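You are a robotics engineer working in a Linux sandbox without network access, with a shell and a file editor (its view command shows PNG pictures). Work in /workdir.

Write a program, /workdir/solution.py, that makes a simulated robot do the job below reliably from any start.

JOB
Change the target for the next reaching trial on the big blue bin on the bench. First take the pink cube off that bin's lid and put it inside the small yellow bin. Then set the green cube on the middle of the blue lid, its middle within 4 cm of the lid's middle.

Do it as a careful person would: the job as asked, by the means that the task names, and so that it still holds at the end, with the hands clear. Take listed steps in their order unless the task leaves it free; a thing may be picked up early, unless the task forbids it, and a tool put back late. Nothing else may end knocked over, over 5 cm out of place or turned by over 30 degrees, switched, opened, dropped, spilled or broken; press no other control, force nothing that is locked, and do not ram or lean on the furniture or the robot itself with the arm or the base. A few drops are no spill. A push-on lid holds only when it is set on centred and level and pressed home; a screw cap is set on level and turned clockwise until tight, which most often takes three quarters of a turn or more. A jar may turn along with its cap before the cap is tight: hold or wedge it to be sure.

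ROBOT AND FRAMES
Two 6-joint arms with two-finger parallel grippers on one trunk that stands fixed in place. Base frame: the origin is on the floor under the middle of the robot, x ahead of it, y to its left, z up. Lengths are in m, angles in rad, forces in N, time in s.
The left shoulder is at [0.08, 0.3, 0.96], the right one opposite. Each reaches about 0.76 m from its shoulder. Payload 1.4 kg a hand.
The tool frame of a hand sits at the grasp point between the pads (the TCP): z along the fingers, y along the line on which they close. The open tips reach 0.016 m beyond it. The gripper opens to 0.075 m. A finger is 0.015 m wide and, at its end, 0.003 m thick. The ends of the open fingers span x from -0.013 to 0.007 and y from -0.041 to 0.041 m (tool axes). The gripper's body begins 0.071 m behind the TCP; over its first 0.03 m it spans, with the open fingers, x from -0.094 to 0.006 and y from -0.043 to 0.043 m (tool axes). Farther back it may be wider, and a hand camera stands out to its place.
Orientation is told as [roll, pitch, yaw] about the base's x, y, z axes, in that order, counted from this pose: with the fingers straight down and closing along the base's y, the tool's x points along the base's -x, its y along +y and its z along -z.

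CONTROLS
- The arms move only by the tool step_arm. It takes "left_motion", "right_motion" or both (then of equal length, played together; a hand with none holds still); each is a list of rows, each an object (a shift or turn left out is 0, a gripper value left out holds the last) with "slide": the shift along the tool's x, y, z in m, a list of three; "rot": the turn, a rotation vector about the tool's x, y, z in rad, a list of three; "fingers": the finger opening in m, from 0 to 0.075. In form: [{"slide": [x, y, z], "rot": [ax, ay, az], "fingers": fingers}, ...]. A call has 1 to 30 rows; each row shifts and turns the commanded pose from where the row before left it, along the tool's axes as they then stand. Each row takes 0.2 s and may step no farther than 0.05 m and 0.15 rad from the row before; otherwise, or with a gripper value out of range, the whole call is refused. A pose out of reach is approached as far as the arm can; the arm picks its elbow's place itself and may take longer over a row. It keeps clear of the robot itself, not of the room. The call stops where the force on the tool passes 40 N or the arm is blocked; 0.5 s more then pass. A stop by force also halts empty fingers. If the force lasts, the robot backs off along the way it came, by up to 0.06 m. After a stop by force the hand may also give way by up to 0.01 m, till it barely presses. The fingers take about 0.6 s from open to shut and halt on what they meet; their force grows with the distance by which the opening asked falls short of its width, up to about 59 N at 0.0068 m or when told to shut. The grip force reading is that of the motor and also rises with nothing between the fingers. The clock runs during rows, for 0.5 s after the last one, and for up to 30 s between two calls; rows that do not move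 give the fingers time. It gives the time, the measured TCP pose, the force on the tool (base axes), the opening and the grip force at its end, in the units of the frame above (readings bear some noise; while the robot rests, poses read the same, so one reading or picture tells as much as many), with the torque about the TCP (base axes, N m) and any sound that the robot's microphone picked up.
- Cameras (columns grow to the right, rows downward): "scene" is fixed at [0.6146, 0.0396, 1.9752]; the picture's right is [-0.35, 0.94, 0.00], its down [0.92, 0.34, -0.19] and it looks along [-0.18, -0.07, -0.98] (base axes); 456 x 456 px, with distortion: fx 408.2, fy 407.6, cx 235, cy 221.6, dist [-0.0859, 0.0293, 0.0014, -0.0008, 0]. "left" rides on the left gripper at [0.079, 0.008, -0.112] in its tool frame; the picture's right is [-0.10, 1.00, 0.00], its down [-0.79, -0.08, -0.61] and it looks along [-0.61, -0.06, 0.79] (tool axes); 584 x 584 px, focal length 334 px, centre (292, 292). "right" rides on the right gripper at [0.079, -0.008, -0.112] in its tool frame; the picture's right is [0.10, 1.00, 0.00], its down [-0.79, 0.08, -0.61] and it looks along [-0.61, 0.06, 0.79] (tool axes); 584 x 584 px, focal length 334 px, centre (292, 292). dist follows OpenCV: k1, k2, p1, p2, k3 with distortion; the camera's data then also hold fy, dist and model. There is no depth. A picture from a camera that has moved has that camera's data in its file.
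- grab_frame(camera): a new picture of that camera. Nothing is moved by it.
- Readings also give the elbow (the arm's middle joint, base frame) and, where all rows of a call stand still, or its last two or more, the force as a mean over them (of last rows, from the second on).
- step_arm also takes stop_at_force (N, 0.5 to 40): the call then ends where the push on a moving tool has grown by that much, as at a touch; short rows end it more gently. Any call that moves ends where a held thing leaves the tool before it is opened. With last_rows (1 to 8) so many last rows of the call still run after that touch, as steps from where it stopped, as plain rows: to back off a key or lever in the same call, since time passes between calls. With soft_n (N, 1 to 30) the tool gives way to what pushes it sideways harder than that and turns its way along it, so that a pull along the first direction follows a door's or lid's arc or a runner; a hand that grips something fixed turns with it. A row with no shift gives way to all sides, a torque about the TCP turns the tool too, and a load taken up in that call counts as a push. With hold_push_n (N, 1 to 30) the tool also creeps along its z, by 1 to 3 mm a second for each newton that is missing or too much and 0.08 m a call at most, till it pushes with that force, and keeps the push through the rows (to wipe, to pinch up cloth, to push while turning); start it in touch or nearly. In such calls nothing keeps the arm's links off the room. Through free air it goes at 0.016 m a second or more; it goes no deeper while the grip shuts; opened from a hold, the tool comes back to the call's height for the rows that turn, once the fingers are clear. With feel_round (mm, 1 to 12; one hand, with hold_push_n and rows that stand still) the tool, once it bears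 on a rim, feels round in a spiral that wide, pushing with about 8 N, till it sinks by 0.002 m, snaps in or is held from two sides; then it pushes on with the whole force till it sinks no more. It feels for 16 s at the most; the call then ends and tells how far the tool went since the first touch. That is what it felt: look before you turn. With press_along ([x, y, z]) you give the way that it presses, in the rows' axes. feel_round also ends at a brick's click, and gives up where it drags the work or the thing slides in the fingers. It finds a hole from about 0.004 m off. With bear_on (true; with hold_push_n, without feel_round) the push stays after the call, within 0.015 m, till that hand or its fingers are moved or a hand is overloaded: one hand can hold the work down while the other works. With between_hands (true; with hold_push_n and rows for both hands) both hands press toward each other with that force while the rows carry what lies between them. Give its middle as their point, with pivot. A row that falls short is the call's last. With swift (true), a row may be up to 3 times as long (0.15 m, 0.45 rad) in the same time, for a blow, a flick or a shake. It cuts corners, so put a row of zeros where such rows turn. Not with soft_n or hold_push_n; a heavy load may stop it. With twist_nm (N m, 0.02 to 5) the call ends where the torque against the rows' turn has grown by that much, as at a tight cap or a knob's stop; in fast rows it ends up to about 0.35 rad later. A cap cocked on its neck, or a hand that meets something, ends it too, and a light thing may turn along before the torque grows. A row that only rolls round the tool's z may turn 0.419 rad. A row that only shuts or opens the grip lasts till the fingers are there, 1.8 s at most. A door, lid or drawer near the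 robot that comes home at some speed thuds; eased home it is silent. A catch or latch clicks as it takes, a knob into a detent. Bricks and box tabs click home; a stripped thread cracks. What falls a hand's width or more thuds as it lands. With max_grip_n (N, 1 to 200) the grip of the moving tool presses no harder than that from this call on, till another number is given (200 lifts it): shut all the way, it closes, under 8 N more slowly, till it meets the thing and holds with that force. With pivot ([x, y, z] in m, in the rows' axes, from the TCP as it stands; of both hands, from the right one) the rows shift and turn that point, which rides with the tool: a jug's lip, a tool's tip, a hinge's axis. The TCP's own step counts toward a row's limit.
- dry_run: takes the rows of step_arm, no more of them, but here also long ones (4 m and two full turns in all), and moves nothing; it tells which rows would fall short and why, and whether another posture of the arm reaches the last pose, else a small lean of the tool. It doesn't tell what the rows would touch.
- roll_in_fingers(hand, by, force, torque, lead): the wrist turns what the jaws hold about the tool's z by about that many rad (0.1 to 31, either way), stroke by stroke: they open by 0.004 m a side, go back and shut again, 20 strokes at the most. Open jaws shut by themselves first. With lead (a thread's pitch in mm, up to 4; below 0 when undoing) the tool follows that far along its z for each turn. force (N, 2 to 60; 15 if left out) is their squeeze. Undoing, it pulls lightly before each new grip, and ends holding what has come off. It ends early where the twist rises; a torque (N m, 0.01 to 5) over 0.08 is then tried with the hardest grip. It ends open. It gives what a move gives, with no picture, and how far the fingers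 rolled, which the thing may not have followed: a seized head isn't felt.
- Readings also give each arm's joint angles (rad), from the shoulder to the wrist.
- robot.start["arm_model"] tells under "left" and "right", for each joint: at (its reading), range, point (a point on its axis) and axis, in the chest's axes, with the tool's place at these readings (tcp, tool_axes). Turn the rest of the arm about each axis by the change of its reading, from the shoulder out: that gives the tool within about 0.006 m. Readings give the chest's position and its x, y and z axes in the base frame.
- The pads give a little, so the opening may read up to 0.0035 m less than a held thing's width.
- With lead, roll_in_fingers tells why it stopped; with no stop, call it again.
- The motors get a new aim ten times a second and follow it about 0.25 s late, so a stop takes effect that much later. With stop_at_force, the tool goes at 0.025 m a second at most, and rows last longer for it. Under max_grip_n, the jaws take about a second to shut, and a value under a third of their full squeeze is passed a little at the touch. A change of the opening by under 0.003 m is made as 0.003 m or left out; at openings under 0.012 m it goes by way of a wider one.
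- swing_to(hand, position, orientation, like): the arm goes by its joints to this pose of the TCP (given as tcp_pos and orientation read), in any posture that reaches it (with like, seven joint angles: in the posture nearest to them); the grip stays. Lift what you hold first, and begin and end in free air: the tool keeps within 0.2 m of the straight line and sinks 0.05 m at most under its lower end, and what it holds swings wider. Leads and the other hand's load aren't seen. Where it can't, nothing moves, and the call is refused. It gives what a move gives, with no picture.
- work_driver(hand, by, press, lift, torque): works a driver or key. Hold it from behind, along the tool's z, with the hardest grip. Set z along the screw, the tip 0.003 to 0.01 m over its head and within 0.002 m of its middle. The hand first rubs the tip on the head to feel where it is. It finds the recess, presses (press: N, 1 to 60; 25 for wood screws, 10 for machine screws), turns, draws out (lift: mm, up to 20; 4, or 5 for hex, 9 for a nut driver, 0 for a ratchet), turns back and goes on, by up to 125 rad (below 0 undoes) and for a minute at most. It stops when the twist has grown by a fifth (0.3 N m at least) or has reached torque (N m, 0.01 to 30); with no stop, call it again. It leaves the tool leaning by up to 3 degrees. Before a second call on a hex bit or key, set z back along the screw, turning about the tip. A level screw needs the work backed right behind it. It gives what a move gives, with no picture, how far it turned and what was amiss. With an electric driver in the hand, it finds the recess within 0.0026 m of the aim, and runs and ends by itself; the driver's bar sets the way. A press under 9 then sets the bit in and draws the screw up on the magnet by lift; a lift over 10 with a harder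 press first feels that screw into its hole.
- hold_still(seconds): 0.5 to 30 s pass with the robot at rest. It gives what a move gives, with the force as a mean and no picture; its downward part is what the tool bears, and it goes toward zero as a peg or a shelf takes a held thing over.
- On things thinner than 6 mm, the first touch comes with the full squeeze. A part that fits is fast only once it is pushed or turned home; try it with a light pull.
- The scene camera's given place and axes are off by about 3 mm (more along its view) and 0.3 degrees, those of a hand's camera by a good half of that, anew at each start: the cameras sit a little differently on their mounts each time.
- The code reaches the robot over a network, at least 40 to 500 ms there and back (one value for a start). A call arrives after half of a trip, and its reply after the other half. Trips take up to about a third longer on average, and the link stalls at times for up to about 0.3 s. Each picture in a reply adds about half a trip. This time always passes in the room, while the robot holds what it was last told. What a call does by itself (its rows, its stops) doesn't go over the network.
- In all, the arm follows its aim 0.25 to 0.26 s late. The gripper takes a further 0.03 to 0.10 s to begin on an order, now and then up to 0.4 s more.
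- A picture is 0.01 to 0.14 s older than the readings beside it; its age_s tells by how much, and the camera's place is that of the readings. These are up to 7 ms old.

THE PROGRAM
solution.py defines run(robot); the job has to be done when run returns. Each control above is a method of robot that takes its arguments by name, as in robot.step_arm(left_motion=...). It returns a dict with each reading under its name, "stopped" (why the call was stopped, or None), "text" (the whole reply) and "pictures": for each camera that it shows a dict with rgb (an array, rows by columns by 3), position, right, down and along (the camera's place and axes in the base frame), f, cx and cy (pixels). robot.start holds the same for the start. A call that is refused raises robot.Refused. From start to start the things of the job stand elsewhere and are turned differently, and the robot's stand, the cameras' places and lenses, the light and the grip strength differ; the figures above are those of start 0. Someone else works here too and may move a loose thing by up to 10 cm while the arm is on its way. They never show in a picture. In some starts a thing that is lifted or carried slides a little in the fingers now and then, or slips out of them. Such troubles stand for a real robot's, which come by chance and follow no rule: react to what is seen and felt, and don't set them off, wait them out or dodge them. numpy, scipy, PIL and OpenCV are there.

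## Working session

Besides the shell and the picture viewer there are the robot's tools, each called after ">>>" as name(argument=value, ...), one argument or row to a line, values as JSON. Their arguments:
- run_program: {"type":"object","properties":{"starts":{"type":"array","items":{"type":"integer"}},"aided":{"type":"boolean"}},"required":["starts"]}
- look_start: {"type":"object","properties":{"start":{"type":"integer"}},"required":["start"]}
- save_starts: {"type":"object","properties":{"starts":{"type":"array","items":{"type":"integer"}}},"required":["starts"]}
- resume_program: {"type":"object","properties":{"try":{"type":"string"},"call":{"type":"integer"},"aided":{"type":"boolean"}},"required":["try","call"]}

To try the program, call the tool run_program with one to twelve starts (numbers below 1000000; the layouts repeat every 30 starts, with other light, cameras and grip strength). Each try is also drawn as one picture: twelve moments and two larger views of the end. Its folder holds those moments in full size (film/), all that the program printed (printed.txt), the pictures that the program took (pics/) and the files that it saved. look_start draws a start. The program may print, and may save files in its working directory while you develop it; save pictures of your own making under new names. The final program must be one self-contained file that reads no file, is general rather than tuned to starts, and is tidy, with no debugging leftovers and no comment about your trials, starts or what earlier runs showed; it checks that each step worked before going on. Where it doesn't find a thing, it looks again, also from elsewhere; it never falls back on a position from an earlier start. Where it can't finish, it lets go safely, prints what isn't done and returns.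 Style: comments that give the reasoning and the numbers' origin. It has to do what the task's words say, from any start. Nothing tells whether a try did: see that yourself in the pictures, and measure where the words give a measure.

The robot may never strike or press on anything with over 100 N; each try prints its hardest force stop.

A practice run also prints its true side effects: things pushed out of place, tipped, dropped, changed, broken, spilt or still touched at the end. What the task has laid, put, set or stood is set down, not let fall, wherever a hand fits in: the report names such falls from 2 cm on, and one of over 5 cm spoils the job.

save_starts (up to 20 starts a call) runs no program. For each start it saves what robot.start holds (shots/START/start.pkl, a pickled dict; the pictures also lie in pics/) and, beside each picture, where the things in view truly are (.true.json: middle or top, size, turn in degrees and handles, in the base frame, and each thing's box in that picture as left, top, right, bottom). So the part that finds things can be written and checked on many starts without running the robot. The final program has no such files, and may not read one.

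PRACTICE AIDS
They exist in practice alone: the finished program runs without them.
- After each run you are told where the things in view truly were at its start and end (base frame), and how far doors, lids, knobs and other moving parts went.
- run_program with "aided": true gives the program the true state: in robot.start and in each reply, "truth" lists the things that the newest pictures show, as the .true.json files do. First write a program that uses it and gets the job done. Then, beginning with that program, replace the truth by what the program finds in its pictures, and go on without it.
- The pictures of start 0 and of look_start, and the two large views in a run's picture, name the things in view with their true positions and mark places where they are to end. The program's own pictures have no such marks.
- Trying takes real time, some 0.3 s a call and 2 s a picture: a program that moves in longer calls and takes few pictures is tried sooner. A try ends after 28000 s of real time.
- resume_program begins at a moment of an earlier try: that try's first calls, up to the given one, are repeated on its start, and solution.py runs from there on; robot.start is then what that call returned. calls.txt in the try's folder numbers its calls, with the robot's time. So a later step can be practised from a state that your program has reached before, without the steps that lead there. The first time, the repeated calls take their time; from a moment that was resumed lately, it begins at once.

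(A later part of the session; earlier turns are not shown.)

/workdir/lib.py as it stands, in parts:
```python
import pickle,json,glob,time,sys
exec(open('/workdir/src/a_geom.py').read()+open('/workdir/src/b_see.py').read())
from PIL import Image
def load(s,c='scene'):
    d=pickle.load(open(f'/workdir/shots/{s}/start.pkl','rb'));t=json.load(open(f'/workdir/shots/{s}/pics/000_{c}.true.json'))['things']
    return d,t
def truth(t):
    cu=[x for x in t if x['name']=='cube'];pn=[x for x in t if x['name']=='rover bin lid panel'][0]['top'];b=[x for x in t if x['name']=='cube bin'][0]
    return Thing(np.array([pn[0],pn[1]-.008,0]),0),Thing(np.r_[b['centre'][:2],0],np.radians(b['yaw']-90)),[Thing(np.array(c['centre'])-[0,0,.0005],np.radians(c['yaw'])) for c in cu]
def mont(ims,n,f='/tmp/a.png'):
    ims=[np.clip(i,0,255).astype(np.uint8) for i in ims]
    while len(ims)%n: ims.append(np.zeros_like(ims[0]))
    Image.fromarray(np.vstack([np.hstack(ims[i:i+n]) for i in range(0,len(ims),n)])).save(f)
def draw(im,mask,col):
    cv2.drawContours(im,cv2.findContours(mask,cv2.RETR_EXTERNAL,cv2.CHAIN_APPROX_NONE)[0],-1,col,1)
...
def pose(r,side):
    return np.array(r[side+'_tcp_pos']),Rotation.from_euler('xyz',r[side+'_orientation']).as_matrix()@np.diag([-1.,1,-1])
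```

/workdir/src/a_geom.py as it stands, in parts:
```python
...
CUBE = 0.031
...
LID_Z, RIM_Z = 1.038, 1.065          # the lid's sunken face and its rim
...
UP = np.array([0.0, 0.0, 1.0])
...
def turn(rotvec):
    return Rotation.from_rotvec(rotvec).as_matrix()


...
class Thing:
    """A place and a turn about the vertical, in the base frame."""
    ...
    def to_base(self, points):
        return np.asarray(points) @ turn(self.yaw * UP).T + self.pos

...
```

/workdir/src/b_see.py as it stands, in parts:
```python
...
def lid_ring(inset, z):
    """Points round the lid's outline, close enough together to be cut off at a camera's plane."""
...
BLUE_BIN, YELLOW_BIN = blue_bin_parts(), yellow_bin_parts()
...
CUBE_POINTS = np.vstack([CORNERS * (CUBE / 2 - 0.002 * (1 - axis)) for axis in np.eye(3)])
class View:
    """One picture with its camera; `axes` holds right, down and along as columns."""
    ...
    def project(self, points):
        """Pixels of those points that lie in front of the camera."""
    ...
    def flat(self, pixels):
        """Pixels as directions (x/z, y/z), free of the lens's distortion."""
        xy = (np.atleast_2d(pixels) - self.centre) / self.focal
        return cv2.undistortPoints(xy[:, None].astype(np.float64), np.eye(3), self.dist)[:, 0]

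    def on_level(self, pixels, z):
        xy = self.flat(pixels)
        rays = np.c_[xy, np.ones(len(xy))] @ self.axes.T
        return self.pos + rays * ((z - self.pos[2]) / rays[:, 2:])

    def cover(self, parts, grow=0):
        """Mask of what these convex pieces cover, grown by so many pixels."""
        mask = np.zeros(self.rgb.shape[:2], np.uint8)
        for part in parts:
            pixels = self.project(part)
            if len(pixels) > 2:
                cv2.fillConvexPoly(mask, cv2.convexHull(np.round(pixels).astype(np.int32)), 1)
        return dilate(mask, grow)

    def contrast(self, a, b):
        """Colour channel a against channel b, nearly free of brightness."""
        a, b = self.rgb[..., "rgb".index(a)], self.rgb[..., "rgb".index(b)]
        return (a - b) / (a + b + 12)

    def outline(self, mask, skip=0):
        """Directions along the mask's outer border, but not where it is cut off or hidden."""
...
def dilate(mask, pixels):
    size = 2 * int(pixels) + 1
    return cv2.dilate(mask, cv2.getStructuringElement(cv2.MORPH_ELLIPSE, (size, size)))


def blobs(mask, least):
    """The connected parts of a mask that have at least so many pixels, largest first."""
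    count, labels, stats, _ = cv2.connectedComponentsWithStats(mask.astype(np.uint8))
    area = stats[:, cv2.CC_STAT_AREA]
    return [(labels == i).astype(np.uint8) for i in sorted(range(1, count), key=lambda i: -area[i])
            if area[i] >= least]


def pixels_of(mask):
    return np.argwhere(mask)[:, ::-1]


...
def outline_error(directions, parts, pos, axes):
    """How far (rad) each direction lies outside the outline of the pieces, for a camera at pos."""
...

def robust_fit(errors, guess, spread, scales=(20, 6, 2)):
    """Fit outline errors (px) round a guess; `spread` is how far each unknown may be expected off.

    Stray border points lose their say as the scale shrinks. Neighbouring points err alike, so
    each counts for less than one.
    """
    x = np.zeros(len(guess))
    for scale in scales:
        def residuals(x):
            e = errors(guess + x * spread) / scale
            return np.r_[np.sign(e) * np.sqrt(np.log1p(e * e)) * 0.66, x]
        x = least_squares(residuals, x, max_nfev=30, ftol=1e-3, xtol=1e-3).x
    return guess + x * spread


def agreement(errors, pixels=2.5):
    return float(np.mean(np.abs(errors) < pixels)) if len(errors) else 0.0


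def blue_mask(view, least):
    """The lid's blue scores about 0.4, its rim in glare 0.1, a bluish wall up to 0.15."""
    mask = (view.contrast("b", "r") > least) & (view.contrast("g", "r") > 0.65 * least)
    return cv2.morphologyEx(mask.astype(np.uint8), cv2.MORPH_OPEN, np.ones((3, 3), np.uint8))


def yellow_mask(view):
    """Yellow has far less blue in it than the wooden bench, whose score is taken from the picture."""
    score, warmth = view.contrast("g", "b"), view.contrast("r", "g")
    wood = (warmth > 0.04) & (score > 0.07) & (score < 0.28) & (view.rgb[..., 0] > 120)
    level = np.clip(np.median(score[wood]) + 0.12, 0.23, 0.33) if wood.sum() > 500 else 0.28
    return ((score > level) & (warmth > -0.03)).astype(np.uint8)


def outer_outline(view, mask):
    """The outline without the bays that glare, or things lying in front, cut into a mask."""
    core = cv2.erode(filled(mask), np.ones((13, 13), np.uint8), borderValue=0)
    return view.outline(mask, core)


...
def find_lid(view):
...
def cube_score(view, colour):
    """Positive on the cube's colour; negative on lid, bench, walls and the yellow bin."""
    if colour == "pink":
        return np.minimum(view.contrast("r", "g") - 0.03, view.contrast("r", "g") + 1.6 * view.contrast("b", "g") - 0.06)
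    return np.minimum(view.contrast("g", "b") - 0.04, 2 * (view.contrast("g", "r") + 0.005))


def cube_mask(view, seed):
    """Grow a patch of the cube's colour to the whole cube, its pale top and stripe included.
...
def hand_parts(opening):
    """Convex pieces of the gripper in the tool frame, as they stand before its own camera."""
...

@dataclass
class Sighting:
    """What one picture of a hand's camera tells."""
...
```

```bash
cd /workdir && cat > t16.py <<'E'
from lib import *
ims=[]
for s in range(0,90):
    d,t=load(s);L,B,C=truth(t);v=View(d['pictures']['scene'])
    for c in C[:2]:
        u=v.project(c.pos)[0].round().astype(int)
        im=cv2.getRectSubPix(d['pictures']['scene']['rgb'],(36,36),tuple(map(float,u)))
        ims.append(cv2.resize(im,(90,90),interpolation=cv2.INTER_CUBIC))
mont(ims,18)
E
python t16.py
```

```text
(no output)
```

View /tmp/a.png

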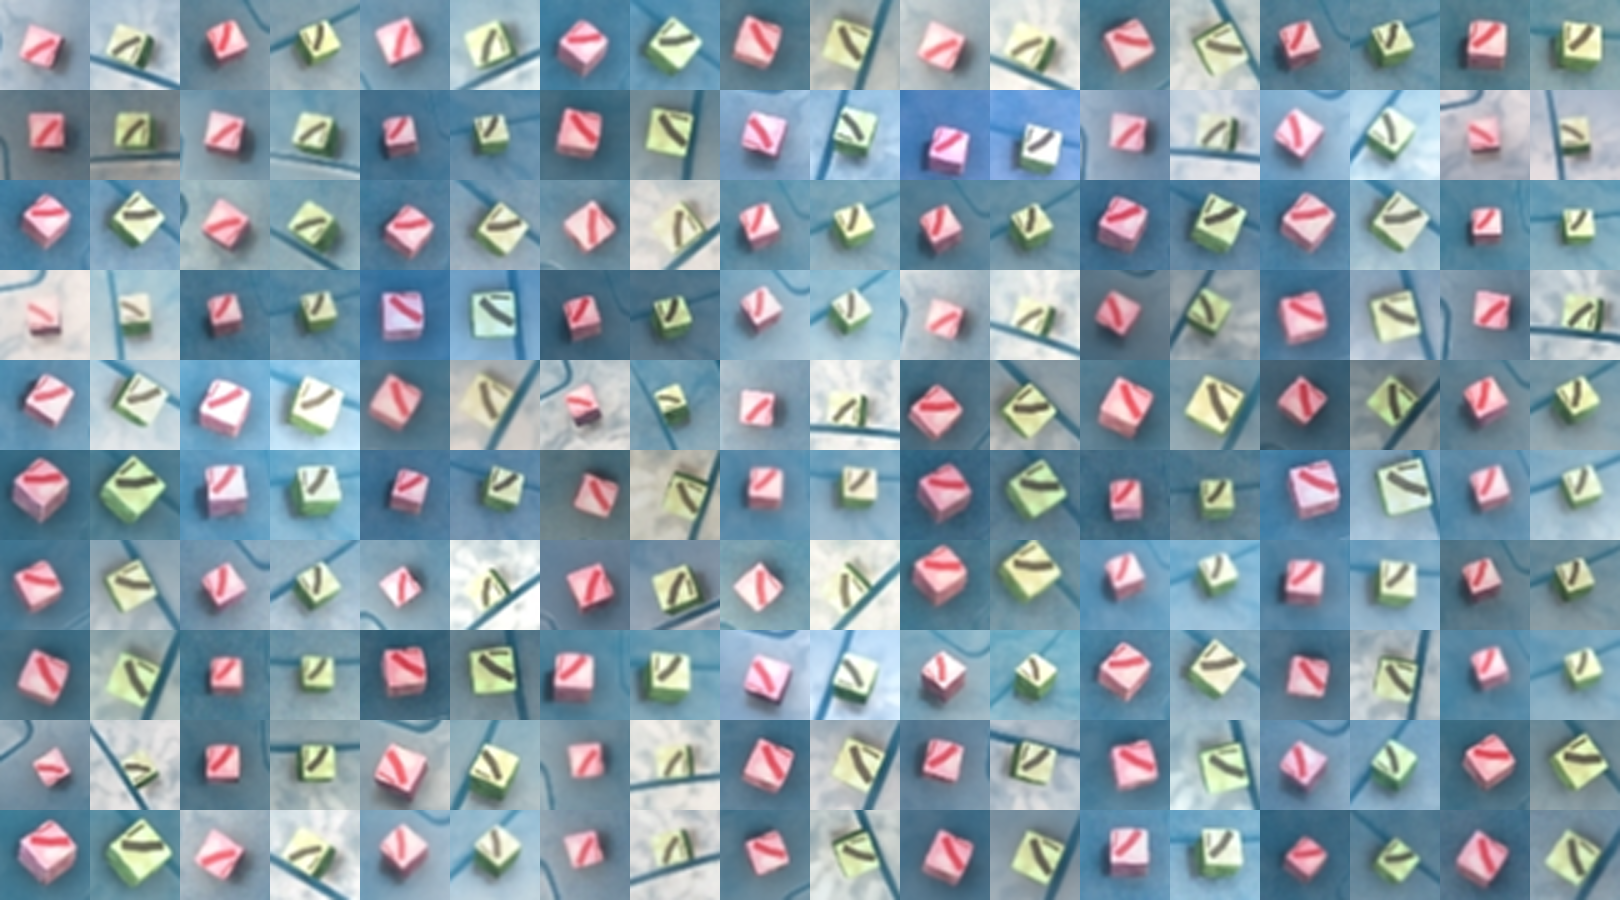

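```bash
cd /workdir && cat > t17.py <<'E'
from lib import *
import os
if not os.path.exists('lids.pkl'):
    out=[]
    for s in range(90):
        d,t=load(s);v=View(d['pictures']['scene'])
        out.append(find_lid(v))
    pickle.dump([(l.pos,l.yaw) for l in out],open('lids.pkl','wb'))
lids=[Thing(*x) for x in pickle.load(open('lids.pkl','rb'))]
def disc(r):
    n=int(r)+2;y,x=np.mgrid[-n:n+1,-n:n+1];k=np.clip(r+.5-np.hypot(x,y),0,1);return (k/k.sum()).astype(np.float32)
def stand(v,colour,size):
    k=2*int(1.6*size)+1
    rgb=np.clip(v.rgb,0,255).astype(np.uint8)
    bg=cv2.medianBlur(rgb,k).astype(np.float32)
    d=np.log(v.rgb+12)-np.log(bg+12)
    r,g,b=d[...,0],d[...,1],d[...,2]
    f=r-g if colour=='pink' else np.minimum(g-b,1.5*(2*g-r-b)+.5*(r-b))
    if colour=='green': f=g-b-2*np.maximum(v.contrast('r','g')-.03,0)*2
    f=np.clip(f,-.2,.25)
    return cv2.filter2D(f,-1,disc(.6*size))
for col,i in(('pink',0),('green',1)):
    E=[];S=[]
    for s in range(90):
        d,t=load(s);L,B,C=truth(t);v=View(d['pictures']['scene']);l=lids[s]
        size=CUBE*v.focal[0]/((l.pos+LID_Z*UP-v.pos)@v.axes[:,2])
        m=v.cover([l.to_base(lid_ring(.035,LID_Z+.015))])
        f=stand(v,col,size)*m
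        y,x=np.unravel_index(f.argmax(),f.shape)
        w=np.clip(f-.6*f.max(),0,None);yy,xx=np.mgrid[:f.shape[0],:f.shape[1]];near=np.hypot(xx-x,yy-y)<size
        w*=near;u=np.array([(w*xx).sum(),(w*yy).sum()])/w.sum()
        p=v.on_level(u,LID_Z+CUBE/2)[0]
        e=((p-l.pos)-(C[i].pos-L.pos))[:2]*1e3
        E.append(e);S.append((f.max(),(f*(np.hypot(xx-x,yy-y)>1.3*size)).max()))
        if np.abs(e).max()>6 or S[-1][0]<1.6*S[-1][1]: print(col,s,e,'%.3f %.3f'%S[-1])
    E=np.array(E);S=np.array(S);print(np.median(E,0),np.std(E,0),'%.3f %.3f'%(S[:,0].min(),S[:,1].max()),(np.sort(S[:,0])[:10]*100),np.sort(S[:,1])[-10:]*100)
E
python t17.py
```

```text
pink 3 [-3.3  0.5] 0.250 0.231
pink 7 [ 0.3 -1.7] 0.250 0.210
pink 8 [-0.4  0.9] 0.250 0.196
pink 11 [-3.8  0.6] 0.250 0.225
pink 14 [-0.1  1. ] 0.250 0.217
pink 18 [-5.7 -1.1] 0.250 0.203
pink 22 [-2.  -0.5] 0.250 0.203
pink 23 [-1.6 -1.5] 0.250 0.200
pink 24 [-4.3 -2.3] 0.250 0.216
pink 25 [-1.2 -0.7] 0.250 0.165
pink 26 [-2.8  0.4] 0.250 0.207
pink 27 [2.5 4.8] 0.152 0.123
pink 28 [-3.3  0.8] 0.250 0.232
pink 30 [ 0.5 -1.3] 0.250 0.187
pink 31 [1.3 0.6] 0.246 0.157
pink 37 [-3.5  0.6] 0.250 0.179
pink 39 [1.3 4.9] 0.221 0.187
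pink 42 [-0.4 -0. ] 0.249 0.176
pink 45 [-1.3 -1.6] 0.250 0.231
pink 46 [-4.1 -1.1] 0.250 0.226
pink 47 [-4.5 -0.5] 0.250 0.217
pink 49 [-3.9  0.4] 0.250 0.220
pink 50 [-0.1 -0.6] 0.250 0.177
pink 51 [ 0.4 -0.7] 0.250 0.195
pink 54 [-1.7 -1. ] 0.250 0.171
pink 59 [-2.9 -1.6] 0.250 0.226
pink 60 [-4.8  1.1] 0.250 0.218
pink 61 [-3.2  0.2] 0.250 0.193
pink 62 [-3.5  0.1] 0.250 0.166
pink 66 [-2.2 -1.3] 0.250 0.222
pink 68 [-0.2  0.9] 0.248 0.216
pink 69 [-4.3 -0.8] 0.250 0.197
pink 71 [-1.8  1.3] 0.250 0.203
pink 81 [-0.5 -0.7] 0.250 0.226
pink 87 [-1.7 -0.1] 0.250 0.217
[-0.1  0.2] [1.9 1.4] 0.152 0.232 [15.2 20.4 21.1 21.7 22.1 22.3 22.6 23.1 23.2 23.3] [21.8 22.  22.2 22.5 22.6 22.6 22.6 23.1 23.1 23.2]
green 27 [-1.5  6.6] 0.149 0.023
green 46 [-6.3 -1.2] 0.227 0.045
green 60 [-6.6  0.9] 0.227 0.042
green 76 [-2.7  6.5] 0.180 0.023
[-1.7  1.1] [1.6 2. ] 0.105 0.067 [10.5 11.7 12.7 13.1 13.4 13.5 14.1 14.1 14.5 14.9] [4.2 4.2 4.3 4.3 4.5 4.6 4.9 5.6 6.4 6.7]
```

```bash
cd /workdir && cp -r src src_v0 && python - <<'E'
s=open('src/b_see.py').read()
i=s.index('@dataclass\nclass Sighting')
s=s[:i]+'''def cube_patches(view, colour):
    """Masks of the cube's colour in a hand's picture, each with the place that its size tells."""
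    found = []
    for seed in blobs((cube_score(view, colour) > 0) & (view.hidden == 0), 120)[:4]:
        mask = cube_mask(view, seed)
        ray = np.r_[view.flat(pixels_of(mask).mean(0))[0], 1]
        # Seen aslant, a cube covers about 1.4 times the area of a face.
        depth = view.focal[0] * CUBE * np.sqrt(1.4 * np.linalg.norm(ray) / mask.sum())
        found.append((mask, view.pos + view.axes @ ray * depth))
    return found


def lid_outline(view, lid):
    """The blue bin's outline in a hand's picture, within 9 degrees of where it is expected."""
    masks = blobs(blue_mask(view, 0.18) & (view.hidden == 0), 2000)
    if not masks:
        return np.zeros((0, 2))
    directions = outer_outline(view, masks[0])
    error = outline_error(directions, [lid.to_base(part) for part in BLUE_BIN], view.pos, view.axes)
    return directions[np.abs(error) < np.radians(9)]


@dataclass
class Target:
    """A thing to be fitted: its expected pose, its shape, its outline in the picture, and by how
    much its x, y, z and yaw may be off."""
    thing: Thing
    parts: list
    outline: np.ndarray
    spread: tuple
    share: float = 0.0  # how much of the outline fits


def fit_hand_view(view, tcp, targets):
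    """Fit the targets' poses, and the hand's remaining turn and shift, to one picture.

    The readings are off by some millimetres and 2 to 6 degrees. A bin's far-flung outline
    fixes the turn; a thing's size and its resting height fix the height of the hand.
    """
    guess = np.concatenate([np.zeros(6)] + [np.r_[t.thing.pos, t.thing.yaw] for t in targets])
    spread = np.concatenate([[0.04, 0.04, 0.03, 0.003, 0.003, 0.006]] + [t.spread for t in targets])

    def things(x):
        return [Thing(y[:3], y[3]) for y in x[6:].reshape(-1, 4)]

    def errors(x):
        R = turn(x[:3])
        pos, axes = tcp + x[3:6] + R @ (view.pos - tcp), R @ view.axes
        return [outline_error(t.outline, [thing.to_base(part) for part in t.parts], pos, axes) * view.focal[0] + 0.5
                for t, thing in zip(targets, things(x))]
    # Each outline counts as much as 50 points, however long it is.
    weight = np.concatenate([np.full(len(t.outline), np.sqrt(50 / max(len(t.outline), 50))) for t in targets])
    x = robust_fit(lambda x: np.concatenate(errors(x)), guess, spread, (25, 10, 3), weight)
    for target, thing, error in zip(targets, things(x), errors(x)):
        target.thing, target.share = thing, agreement(error, 4)
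    return x[:3], x[3:6]
'''
s=s.replace('def robust_fit(errors, guess, spread, scales=(20, 6, 2)):','def robust_fit(errors, guess, spread, scales=(20, 6, 2), weight=1.0):').replace('np.sqrt(np.log1p(e * e)) * 0.66, x]','np.sqrt(np.log1p(e * e)) * 0.66 * weight, x]')
s=s.replace('''    def cover(self, parts''','''    def correct(self, tcp, twist, shift):
        """Move the camera from where it is read to where it truly is."""
        self.pos, self.axes = tcp + shift + turn(twist) @ (self.pos - tcp), turn(twist) @ self.axes

    def cover(self, parts''')
open('src/b_see.py','w').write(s)
E
cat > t12.py <<'E'
from lib import *
t0=time.time();n=0
for f in sorted(glob.glob('runs/007_*/log.pkl'))[:int(sys.argv[1])]:
    print(f)
    for e in pickle.load(open(f,'rb')):
        if e['cam']=='scene' or e['tag'] in('shut','survey','box_far'): continue
        L,B,C=truth(e['truth'])
        v=View(e['pic']);p,R=pose(e['reading'],e['cam'])
        if np.linalg.norm(R.T@(v.pos-p)-[.0785,.008*(1 if e['cam']=='left' else -1),-.1125])>.0022: continue
        v.hidden=v.cover([q@R.T+p for q in hand_parts(e['reading'][e['cam']+'_opening'])],9)
        col=e['tag'].split('_')[0];z=np.zeros(3);n+=1;T=[]
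        if col=='box':
            m=blobs(yellow_mask(v),500)[0]
            T=[Target(B,YELLOW_BIN,v.outline(m),(.03,.03,1e-4,.15))];S=B
        else:
            if col!='mid':
                c=C[0 if col=='pink' else 1]
                cm,pp=min(cube_patches(v,col),key=lambda x:np.linalg.norm(x[1]-c.pos))
                T=[Target(Thing(np.r_[pp[:2],c.pos[2]],0),[CUBE_POINTS],v.outline(cm),(.05,.05,.001,.3))]
                v.hidden|=dilate(cm,5)
            v.hidden=dilate(v.hidden,2)
            T=[Target(L,BLUE_BIN,lid_outline(v,L),(.005,.005,1e-4,.005))]+T;S=L
        tw,sh=fit_hand_view(v,p,T)
        print('%5s %-10s'%(e['cam'],e['tag']),'tw',np.degrees(tw),'sh',sh*1e3,'stage',(T[0].thing.pos-S.pos)[:2]*1e3,'%.2f %d'%(T[0].share,len(T[0].outline)),*(['cube',(T[1].thing.pos-c.pos)*1e3,'%.0f %.2f'%(np.degrees(T[1].thing.yaw),T[1].share),(pp-c.pos)*1e3] if len(T)>1 else []))
print((time.time()-t0)/n)
E
python t12.py 8
```

```text
runs/007_start0/log.pkl
right pink_far   tw [-0.9  2.6 -0.8] sh [ -0.3  -0.3 -14.5] stage [0.9 0.9] 0.96 154 cube [-4.9  3.1  0.3] -1 1.00 [-3.1  5.8 16.5]
right pink_near  tw [-0.4  2.3 -0.5] sh [  0.   -0.8 -11.5] stage [0.  2.2] 0.95 185 cube [-4.9  0.9  0. ] -0 1.00 [1.  3.8 9.6]
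right green_far  tw [1.7 1.3 0.7] sh [-0.1  0.5 -8.3] stage [ 0.2 -1.5] 0.93 166 cube [-2.5 -0.8  0.2] 1 1.00 [-0.8 -3.2  8.7]
right green_near tw [1.5 1.4 0.9] sh [-0.   0.5 -6.9] stage [ 0.1 -1.4] 0.95 162 cube [-2.  -0.1  0.2] 2 1.00 [-0.3 -1.2  6.5]
right green_at   tw [1.6 1.6 0.8] sh [ 0.   0.4 -6.1] stage [-0.  -1.2] 0.97 140 cube [-1.9 -0.3  0.1] 1 1.00 [-0.1 -0.4  4.9]
right mid_near   tw [0.9 2.9 0.6] sh [-0.1  0.3 -6.4] stage [ 0.2 -0.7] 0.97 151
 left box_near   tw [-0.1 -2.5 -0.1] sh [-0.1  0.   4.9] stage [ 5.9 -0.4] 0.88 184
 left box_at     tw [-0.3 -2.4 -0. ] sh [-0.1  0.   4.3] stage [ 6.7 -1. ] 0.83 194
runs/007_start1/log.pkl
right pink_far   tw [ 0.4 -1.7 -0.2] sh [ 0.3  0.9 -2.2] stage [-0.7 -2.6] 0.90 124 cube [ 1.8 -1.7  0.5] -0 1.00 [ 4.2 -2.2 -2.7]
right pink_near  tw [ 0.9 -1.2  0.5] sh [0.2 2.4 1.1] stage [-0.4 -6.7] 1.00 94 cube [ 7.2 -0.8  1.4] 1 0.89 [10.5 -3.6 -3.4]
right green_far  tw [ 0.3 -2.6  0.9] sh [-0.3  0.2 -1.2] stage [ 0.7 -0.7] 0.98 85 cube [ 1.5 -0.5  0.3] -0 1.00 [-1.9 -2.4 -1.6]
right green_near tw [ 0.5 -2.1  0.4] sh [-0.2  0.1  0.5] stage [ 0.5 -0.3] 0.96 83 cube [ 2.9 -1.5  0.2] 1 1.00 [ 4.  -3.4 -3.4]
right green_at   tw [ 0.3 -2.2  0.4] sh [-0.1  0.1  0.7] stage [ 0.4 -0.3] 0.98 112 cube [16.2 -2.1  0.2] 5 1.00 [16.8 -3.8 -3.4]
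right mid_far    tw [-0.2 -0.8  1.2] sh [-0.2  0.5  5.8] stage [ 0.5 -1.4] 0.98 196
right mid_near   tw [-0.3 -0.8  0.6] sh [-0.1  0.3  5.6] stage [ 0.3 -0.8] 0.97 183
 left box_near   tw [-0.7  1.5  0. ] sh [-0.2 -0.1 -5.4] stage [19.5 10.4] 0.99 195
runs/007_start11/log.pkl
right pink_far   tw [ 0.1  1.  -0.1] sh [ 0.1  0.2 -6.5] stage [-0.2 -0.7] 0.98 186 cube [ 0.7 -0.5  0.5] 1 1.00 [-0.9 -7.7  9.1]
right pink_near  tw [0.3 1.2 0.2] sh [-0.4  0.1 -6.4] stage [ 1.  -0.1] 0.98 195 cube [-0.8 -1.6  0.5] -3 1.00 [ 1.4 -0.8  5.9]
right green_far  tw [ 0.2 -0.7  0.9] sh [ 0.4  0.7 -8.7] stage [-1.  -1.9] 0.97 122 cube [-1.7 -1.9  0.2] 2 1.00 [-2.3 -3.5  7.2]
right green_near tw [-0.  -0.5  0.9] sh [ 0.3  0.7 -7.1] stage [-0.9 -1.8] 0.93 153 cube [-1.5 -1.7  0.1] 3 1.00 [-0.4 -2.7  5.1]
right green_at   tw [-0.1 -0.4  0.7] sh [ 0.2  0.4 -5.9] stage [-0.6 -1.1] 0.97 92 cube [-1.3 -1.9  0.2] 3 1.00 [ 0.3 -2.2  4.1]
right mid_far    tw [-0.2  0.7  0.4] sh [ 0.   0.1 -1.9] stage [-0.  -0.4] 0.99 161
right mid_near   tw [-0.3  1.1  0.3] sh [-0.2  0.1 -0.6] stage [ 0.6 -0.3] 0.97 143
 left pink_far   tw [ 4.7  3.4 -0.4] sh [ -3.    1.6 -24.3] stage [ 8.3 -4.4] 0.92 171 cube [ 2.1 -4.8  0.5] 7 0.90 [-6.3 -6.7 36.1]
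 left box_near   tw [ 0.6  1.4 -0.1] sh [-0.2  0.  -4.8] stage [15.1 -4.7] 0.84 163
 left box_at     tw [ 0.7  2.  -0.1] sh [-0.1  0.1 -4.1] stage [13.4 -5.3] 0.80 182
runs/007_start15/log.pkl
right pink_far   tw [ 1.2  1.3 -0.9] sh [ 0.1  0.6 -5.2] stage [-0.3 -1.6] 0.98 172 cube [2.9 1.4 0.4] 0 1.00 [-0.8 -0.3  7.9]
right pink_near  tw [ 1.4  1.4 -0.4] sh [ 0.1  0.4 -5.1] stage [-0.3 -1. ] 0.99 142 cube [5.7 1.1 0.4] 2 1.00 [7.2 1.4 4.6]
right green_far  tw [ 2.5 -0.  -0.2] sh [-0.1  0.3 -4.3] stage [ 0.4 -0.8] 0.98 177 cube [3.6 0.1 0.1] 2 1.00 [ 5.2 -2.2  2.1]
right green_near tw [ 2.3 -0.1  0.5] sh [ 0.   0.4 -3.1] stage [ 0.  -1.3] 0.98 166 cube [3.9 0.  0.1] 3 1.00 [ 6.  -1.4  0.7]
right green_at   tw [2.3 0.1 0.7] sh [ 0.1  0.4 -1.4] stage [-0.1 -1.2] 0.97 146 cube [5.3 0.1 0. ] 3 1.00 [ 7.6 -0.6 -1. ]
right mid_far    tw [ 2.4  0.9 -0.1] sh [-0.1  0.1 -1.6] stage [ 0.2 -0.3] 0.99 170
right mid_near   tw [2.4 0.9 0.2] sh [ 0.   0.2 -2.2] stage [-0.1 -0.4] 1.00 142
 left pink_far   tw [ 1.6 -0.6 -0.9] sh [-0.1  0.7 -7.9] stage [ 0.4 -1.9] 0.93 152 cube [-5.8  1.4  0.5] 3 0.91 [-6.8 -0.6  6. ]
 left box_near   tw [ 0.2 -0.2 -0. ] sh [-0.1 -0.  -2.3] stage [12.4  1.5] 0.92 192
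 left box_at     tw [-0. -0. -0.] sh [-0.1 -0.  -1.1] stage [12.   1.3] 0.93 174
runs/007_start25/log.pkl
right pink_far   tw [-3.6  8.2  0.4] sh [ -0.2   0.  -24.1] stage [ 0.5 -0. ] 1.00 70 cube [21.8 13.5  0.5] -10 0.70 [ 9.2 13.9 44.5]
right pink_near  tw [-1.7  1.4 -0.8] sh [ 0.1 -1.1 -7.9] stage [-0.1  3. ] 0.96 140 cube [-2.1  2.7 -0.2] 3 1.00 [7.9 6.  4.7]
right green_far  tw [-0.2  3.5 -0.3] sh [ -0.1   0.1 -16.9] stage [ 0.3 -0.2] 0.98 137 cube [ 3.1 -0.7  0.3] 2 1.00 [ 6.2 -0.1 18.6]
right green_at   tw [-0.7  2.9  0.3] sh [-0.1  0.1 -8.9] stage [ 0.3 -0.3] 0.97 138 cube [1.5 0.2 0.2] 3 1.00 [4.  0.5 8.4]
right mid_near   tw [-0.8  4.4  0.2] sh [-0.2  0.  -8.8] stage [ 0.6 -0.1] 0.97 148
 left pink_far   tw [-1.  -0.5 -0.2] sh [ 0.1 -1.  -9. ] stage [-0.1  2.9] 0.95 145 cube [-11.3   1.3  -0. ] -4 0.96 [-3.9  1.4  3.7]
 left box_near   tw [-0.4 -0.8  0.1] sh [-0.1 -0.  -4.8] stage [10.4  3. ] 0.93 191
 left box_at     tw [-0.6 -0.5  0.1] sh [-0.1 -0.  -4.7] stage [9.4 3.3] 0.96 185
runs/007_start37/log.pkl
right pink_far   tw [-2.2 -2.7 -0.6] sh [ 0.2 -0.3 -1.5] stage [-0.6  0.8] 0.92 148 cube [-3.4  1.   0.2] 1 0.97 [-0.2  5.7 -5.7]
right pink_near  tw [-1.8 -2.1 -0. ] sh [0.2 1.6 2.8] stage [-0.6 -4.5] 0.97 144 cube [3.  1.4 1.1] 1 0.91 [ 7.5  2.2 -6.8]
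right green_far  tw [-2.8 -2.1  0.5] sh [ 0.1  0.3 -2.8] stage [-0.4 -0.7] 0.99 132 cube [-0.1  1.5  0.1] 2 1.00 [-1.4  3.8 -1.1]
right green_near tw [-2.7 -1.6  0.2] sh [ 0.1 -0.  -1.1] stage [-0.2  0.1] 0.97 173 cube [1.2 0.1 0.2] 2 1.00 [ 2.5  0.8 -2.3]
right green_at   tw [-2.7 -1.6  0.2] sh [ 0.1 -0.  -0.1] stage [-0.2  0.1] 0.99 160 cube [ 1.8 -0.3  0.1] 1 1.00 [ 3.4 -0.1 -3.2]
right mid_far    tw [-2.7 -1.2  0.8] sh [-0.   0.2  2.2] stage [ 0.1 -0.5] 0.97 195
right mid_near   tw [-2.7 -1.   0.4] sh [-0.   0.1  2.7] stage [ 0.  -0.2] 0.96 178
 left pink_far   tw [-0.8 -2.1  0.1] sh [-0.9  0.6 -1.7] stage [ 2.5 -1.8] 0.89 121 cube [-5.7  7.4 -0. ] 0 0.93 [-4.9  6.7 -4.1]
 left box_near   tw [-0.3 -0.9 -0. ] sh [-0.1 -0.1  2.4] stage [14.4  8.7] 0.92 188
 left box_at     tw [-0.7 -0.7 -0. ] sh [-0.1 -0.1  2.4] stage [13.   6.6] 0.95 186
runs/007_start39/log.pkl
right pink_far   tw [-2.8 -0.8  1. ] sh [-0.2  1.4 -5. ] stage [ 0.6 -3.9] 0.93 163 cube [-0.7 -2.   0.4] -3 1.00 [-3.4 -0.4  5. ]
right pink_near  tw [-2.7 -0.5  1.3] sh [ 0.   2.1 -4.2] stage [-0.  -5.9] 0.96 126 cube [ 0.4 -1.4  0.7] 1 1.00 [ 2.6 -2.1  2.8]
right green_far  tw [-0.8 -1.   1.5] sh [-0.   0.7 -5.4] stage [-0.  -1.8] 0.97 117 cube [ 0.6 -2.1  0.2] -2 1.00 [-1.1 -2.6  4.6]
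right green_near tw [-1.  -0.9  1.1] sh [-0.2  0.2 -4.1] stage [ 0.6 -0.6] 0.96 82 cube [-0.5 -2.6  0.3] -2 1.00 [-1.1 -2.   3.3]
right green_at   tw [-1.1 -0.9  0.9] sh [-0.1  0.2 -3.8] stage [ 0.3 -0.7] 0.99 143 cube [-1.2 -1.7  0.2] 0 1.00 [ 0.1 -0.8  2.3]
right mid_far    tw [-2.1  0.   2.1] sh [ 0.2  0.7 -2.1] stage [-0.7 -2. ] 0.99 150
right mid_near   tw [-2.1  0.   1.3] sh [ 0.2  0.5 -2.2] stage [-0.5 -1.3] 0.99 137
 left pink_far   tw [-1.   1.1 -1.2] sh [-0.4 -0.  -3.2] stage [1.3 0.1] 0.95 166 cube [-0.2 -5.6  0.4] 2 1.00 [ 4.8 -5.6  0.7]
 left box_near   tw [-0.7  0.2 -0.1] sh [-0.1 -0.1  1.5] stage [14.4  8.4] 0.88 165
 left box_at     tw [-0.9  0.3 -0.1] sh [-0.1 -0.1  2.3] stage [14.6  6.3] 0.72 172
runs/007_start4/log.pkl
right pink_far   tw [-5.7 -1.1  0.5] sh [  0.3   0.4 -10.9] stage [-0.8 -1. ] 0.97 174 cube [-3.   2.6  0.6] -2 1.00 [-9.8  7.  14.8]
right pink_near  tw [-3.5 -0.7  0.2] sh [  0.1   0.1 -10.5] stage [-0.2 -0.3] 0.94 83 cube [-0.6  1.8  0.4] -1 1.00 [ 0.3  4.2 10.3]
right green_far  tw [-3.4 -0.1  0.6] sh [ -0.    0.2 -10.2] stage [ 0.1 -0.6] 0.96 118 cube [-2.4  0.1  0.3] -2 1.00 [-5.2  2.9 12.8]
right green_near tw [-3.8  0.1  0.6] sh [-0.2 -0.3 -8.2] stage [0.5 0.8] 0.97 99 cube [-1.4 -0.   0.5] -1 1.00 [-3.6  2.4 10.8]
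right green_at   tw [-3.8  0.2  0.4] sh [-0.1 -0.1 -8.5] stage [0.4 0.3] 0.98 88 cube [-4.1 -0.3  0.4] 0 1.00 [-3.4  1.7  9. ]
right mid_far    tw [-5.5  5.   0.9] sh [-0.6 -0.1 -9.6] stage [1.8 0.2] 0.90 146
 left pink_far   tw [ 1.3 -1.4 -0.6] sh [ 0.3  0.1 -6. ] stage [-0.8 -0.1] 0.86 185 cube [-4.7  3.8  0.3] 2 0.95 [-12.4   3.2   7.3]
 left box_near   tw [ 0.5 -1.1 -0.1] sh [-0.1 -0.  -0. ] stage [11.3  1.2] 0.92 182
 left box_at     tw [ 0.5 -1.3 -0.1] sh [-0.1 -0.   0.4] stage [12.4  0.6] 0.93 193
0.14574065273755218
```

```bash
cd /workdir && cat > t13.py <<'E'
from lib import *
ims=[]
for st,tag in [(25,'box_near'),(37,'box_at'),(15,'box_near'),(11,'box_near'),(39,'box_at'),(15,'survey')]:
    for e in pickle.load(open(f'runs/007_start{st}/log.pkl','rb')):
        if (e['cam'],e['tag'])!=('left',tag): continue
        L,B,C=truth(e['truth'])
        v=View(e['pic']);p,R=pose(e['reading'],e['cam']);im=e['pic']['rgb'].copy()
        v.hidden=v.cover([q@R.T+p for q in hand_parts(e['reading'][e['cam']+'_opening'])],9)
        m=blobs(yellow_mask(v),500)[0];o=v.outline(m);P=YELLOW_BIN
        T=[Target(B,YELLOW_BIN,o,(.03,.03,1e-4,.15))]
        tw,sh=fit_hand_view(v,p,T);v.correct(p,tw,sh)
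        draw(im,v.cover([T[0].thing.to_base(q) for q in P]),(0,255,0))
        for c in C[2:]: draw(im,v.cover([c.to_base(CUBE_POINTS)]),(0,255,255))
        for q in o*v.focal+v.centre: cv2.circle(im,tuple(int(x) for x in q),1,(255,0,0),-1)
        ims.append(im[::-1,::-1][150:])
mont(ims,3)
print([t for t in e['truth'] if t['name']=='cube bin'])
E
python t13.py
```

```text
[{'name': 'cube bin', 'centre': [0.564, 0.209, 0.822], 'size': [0.15, 0.235, 0.125], 'yaw': 92.0, 'tilt': 0, 'foot_top_z': [0.76, 0.885], 'handles': [[0.678, 0.214, 0.825]]}]
```

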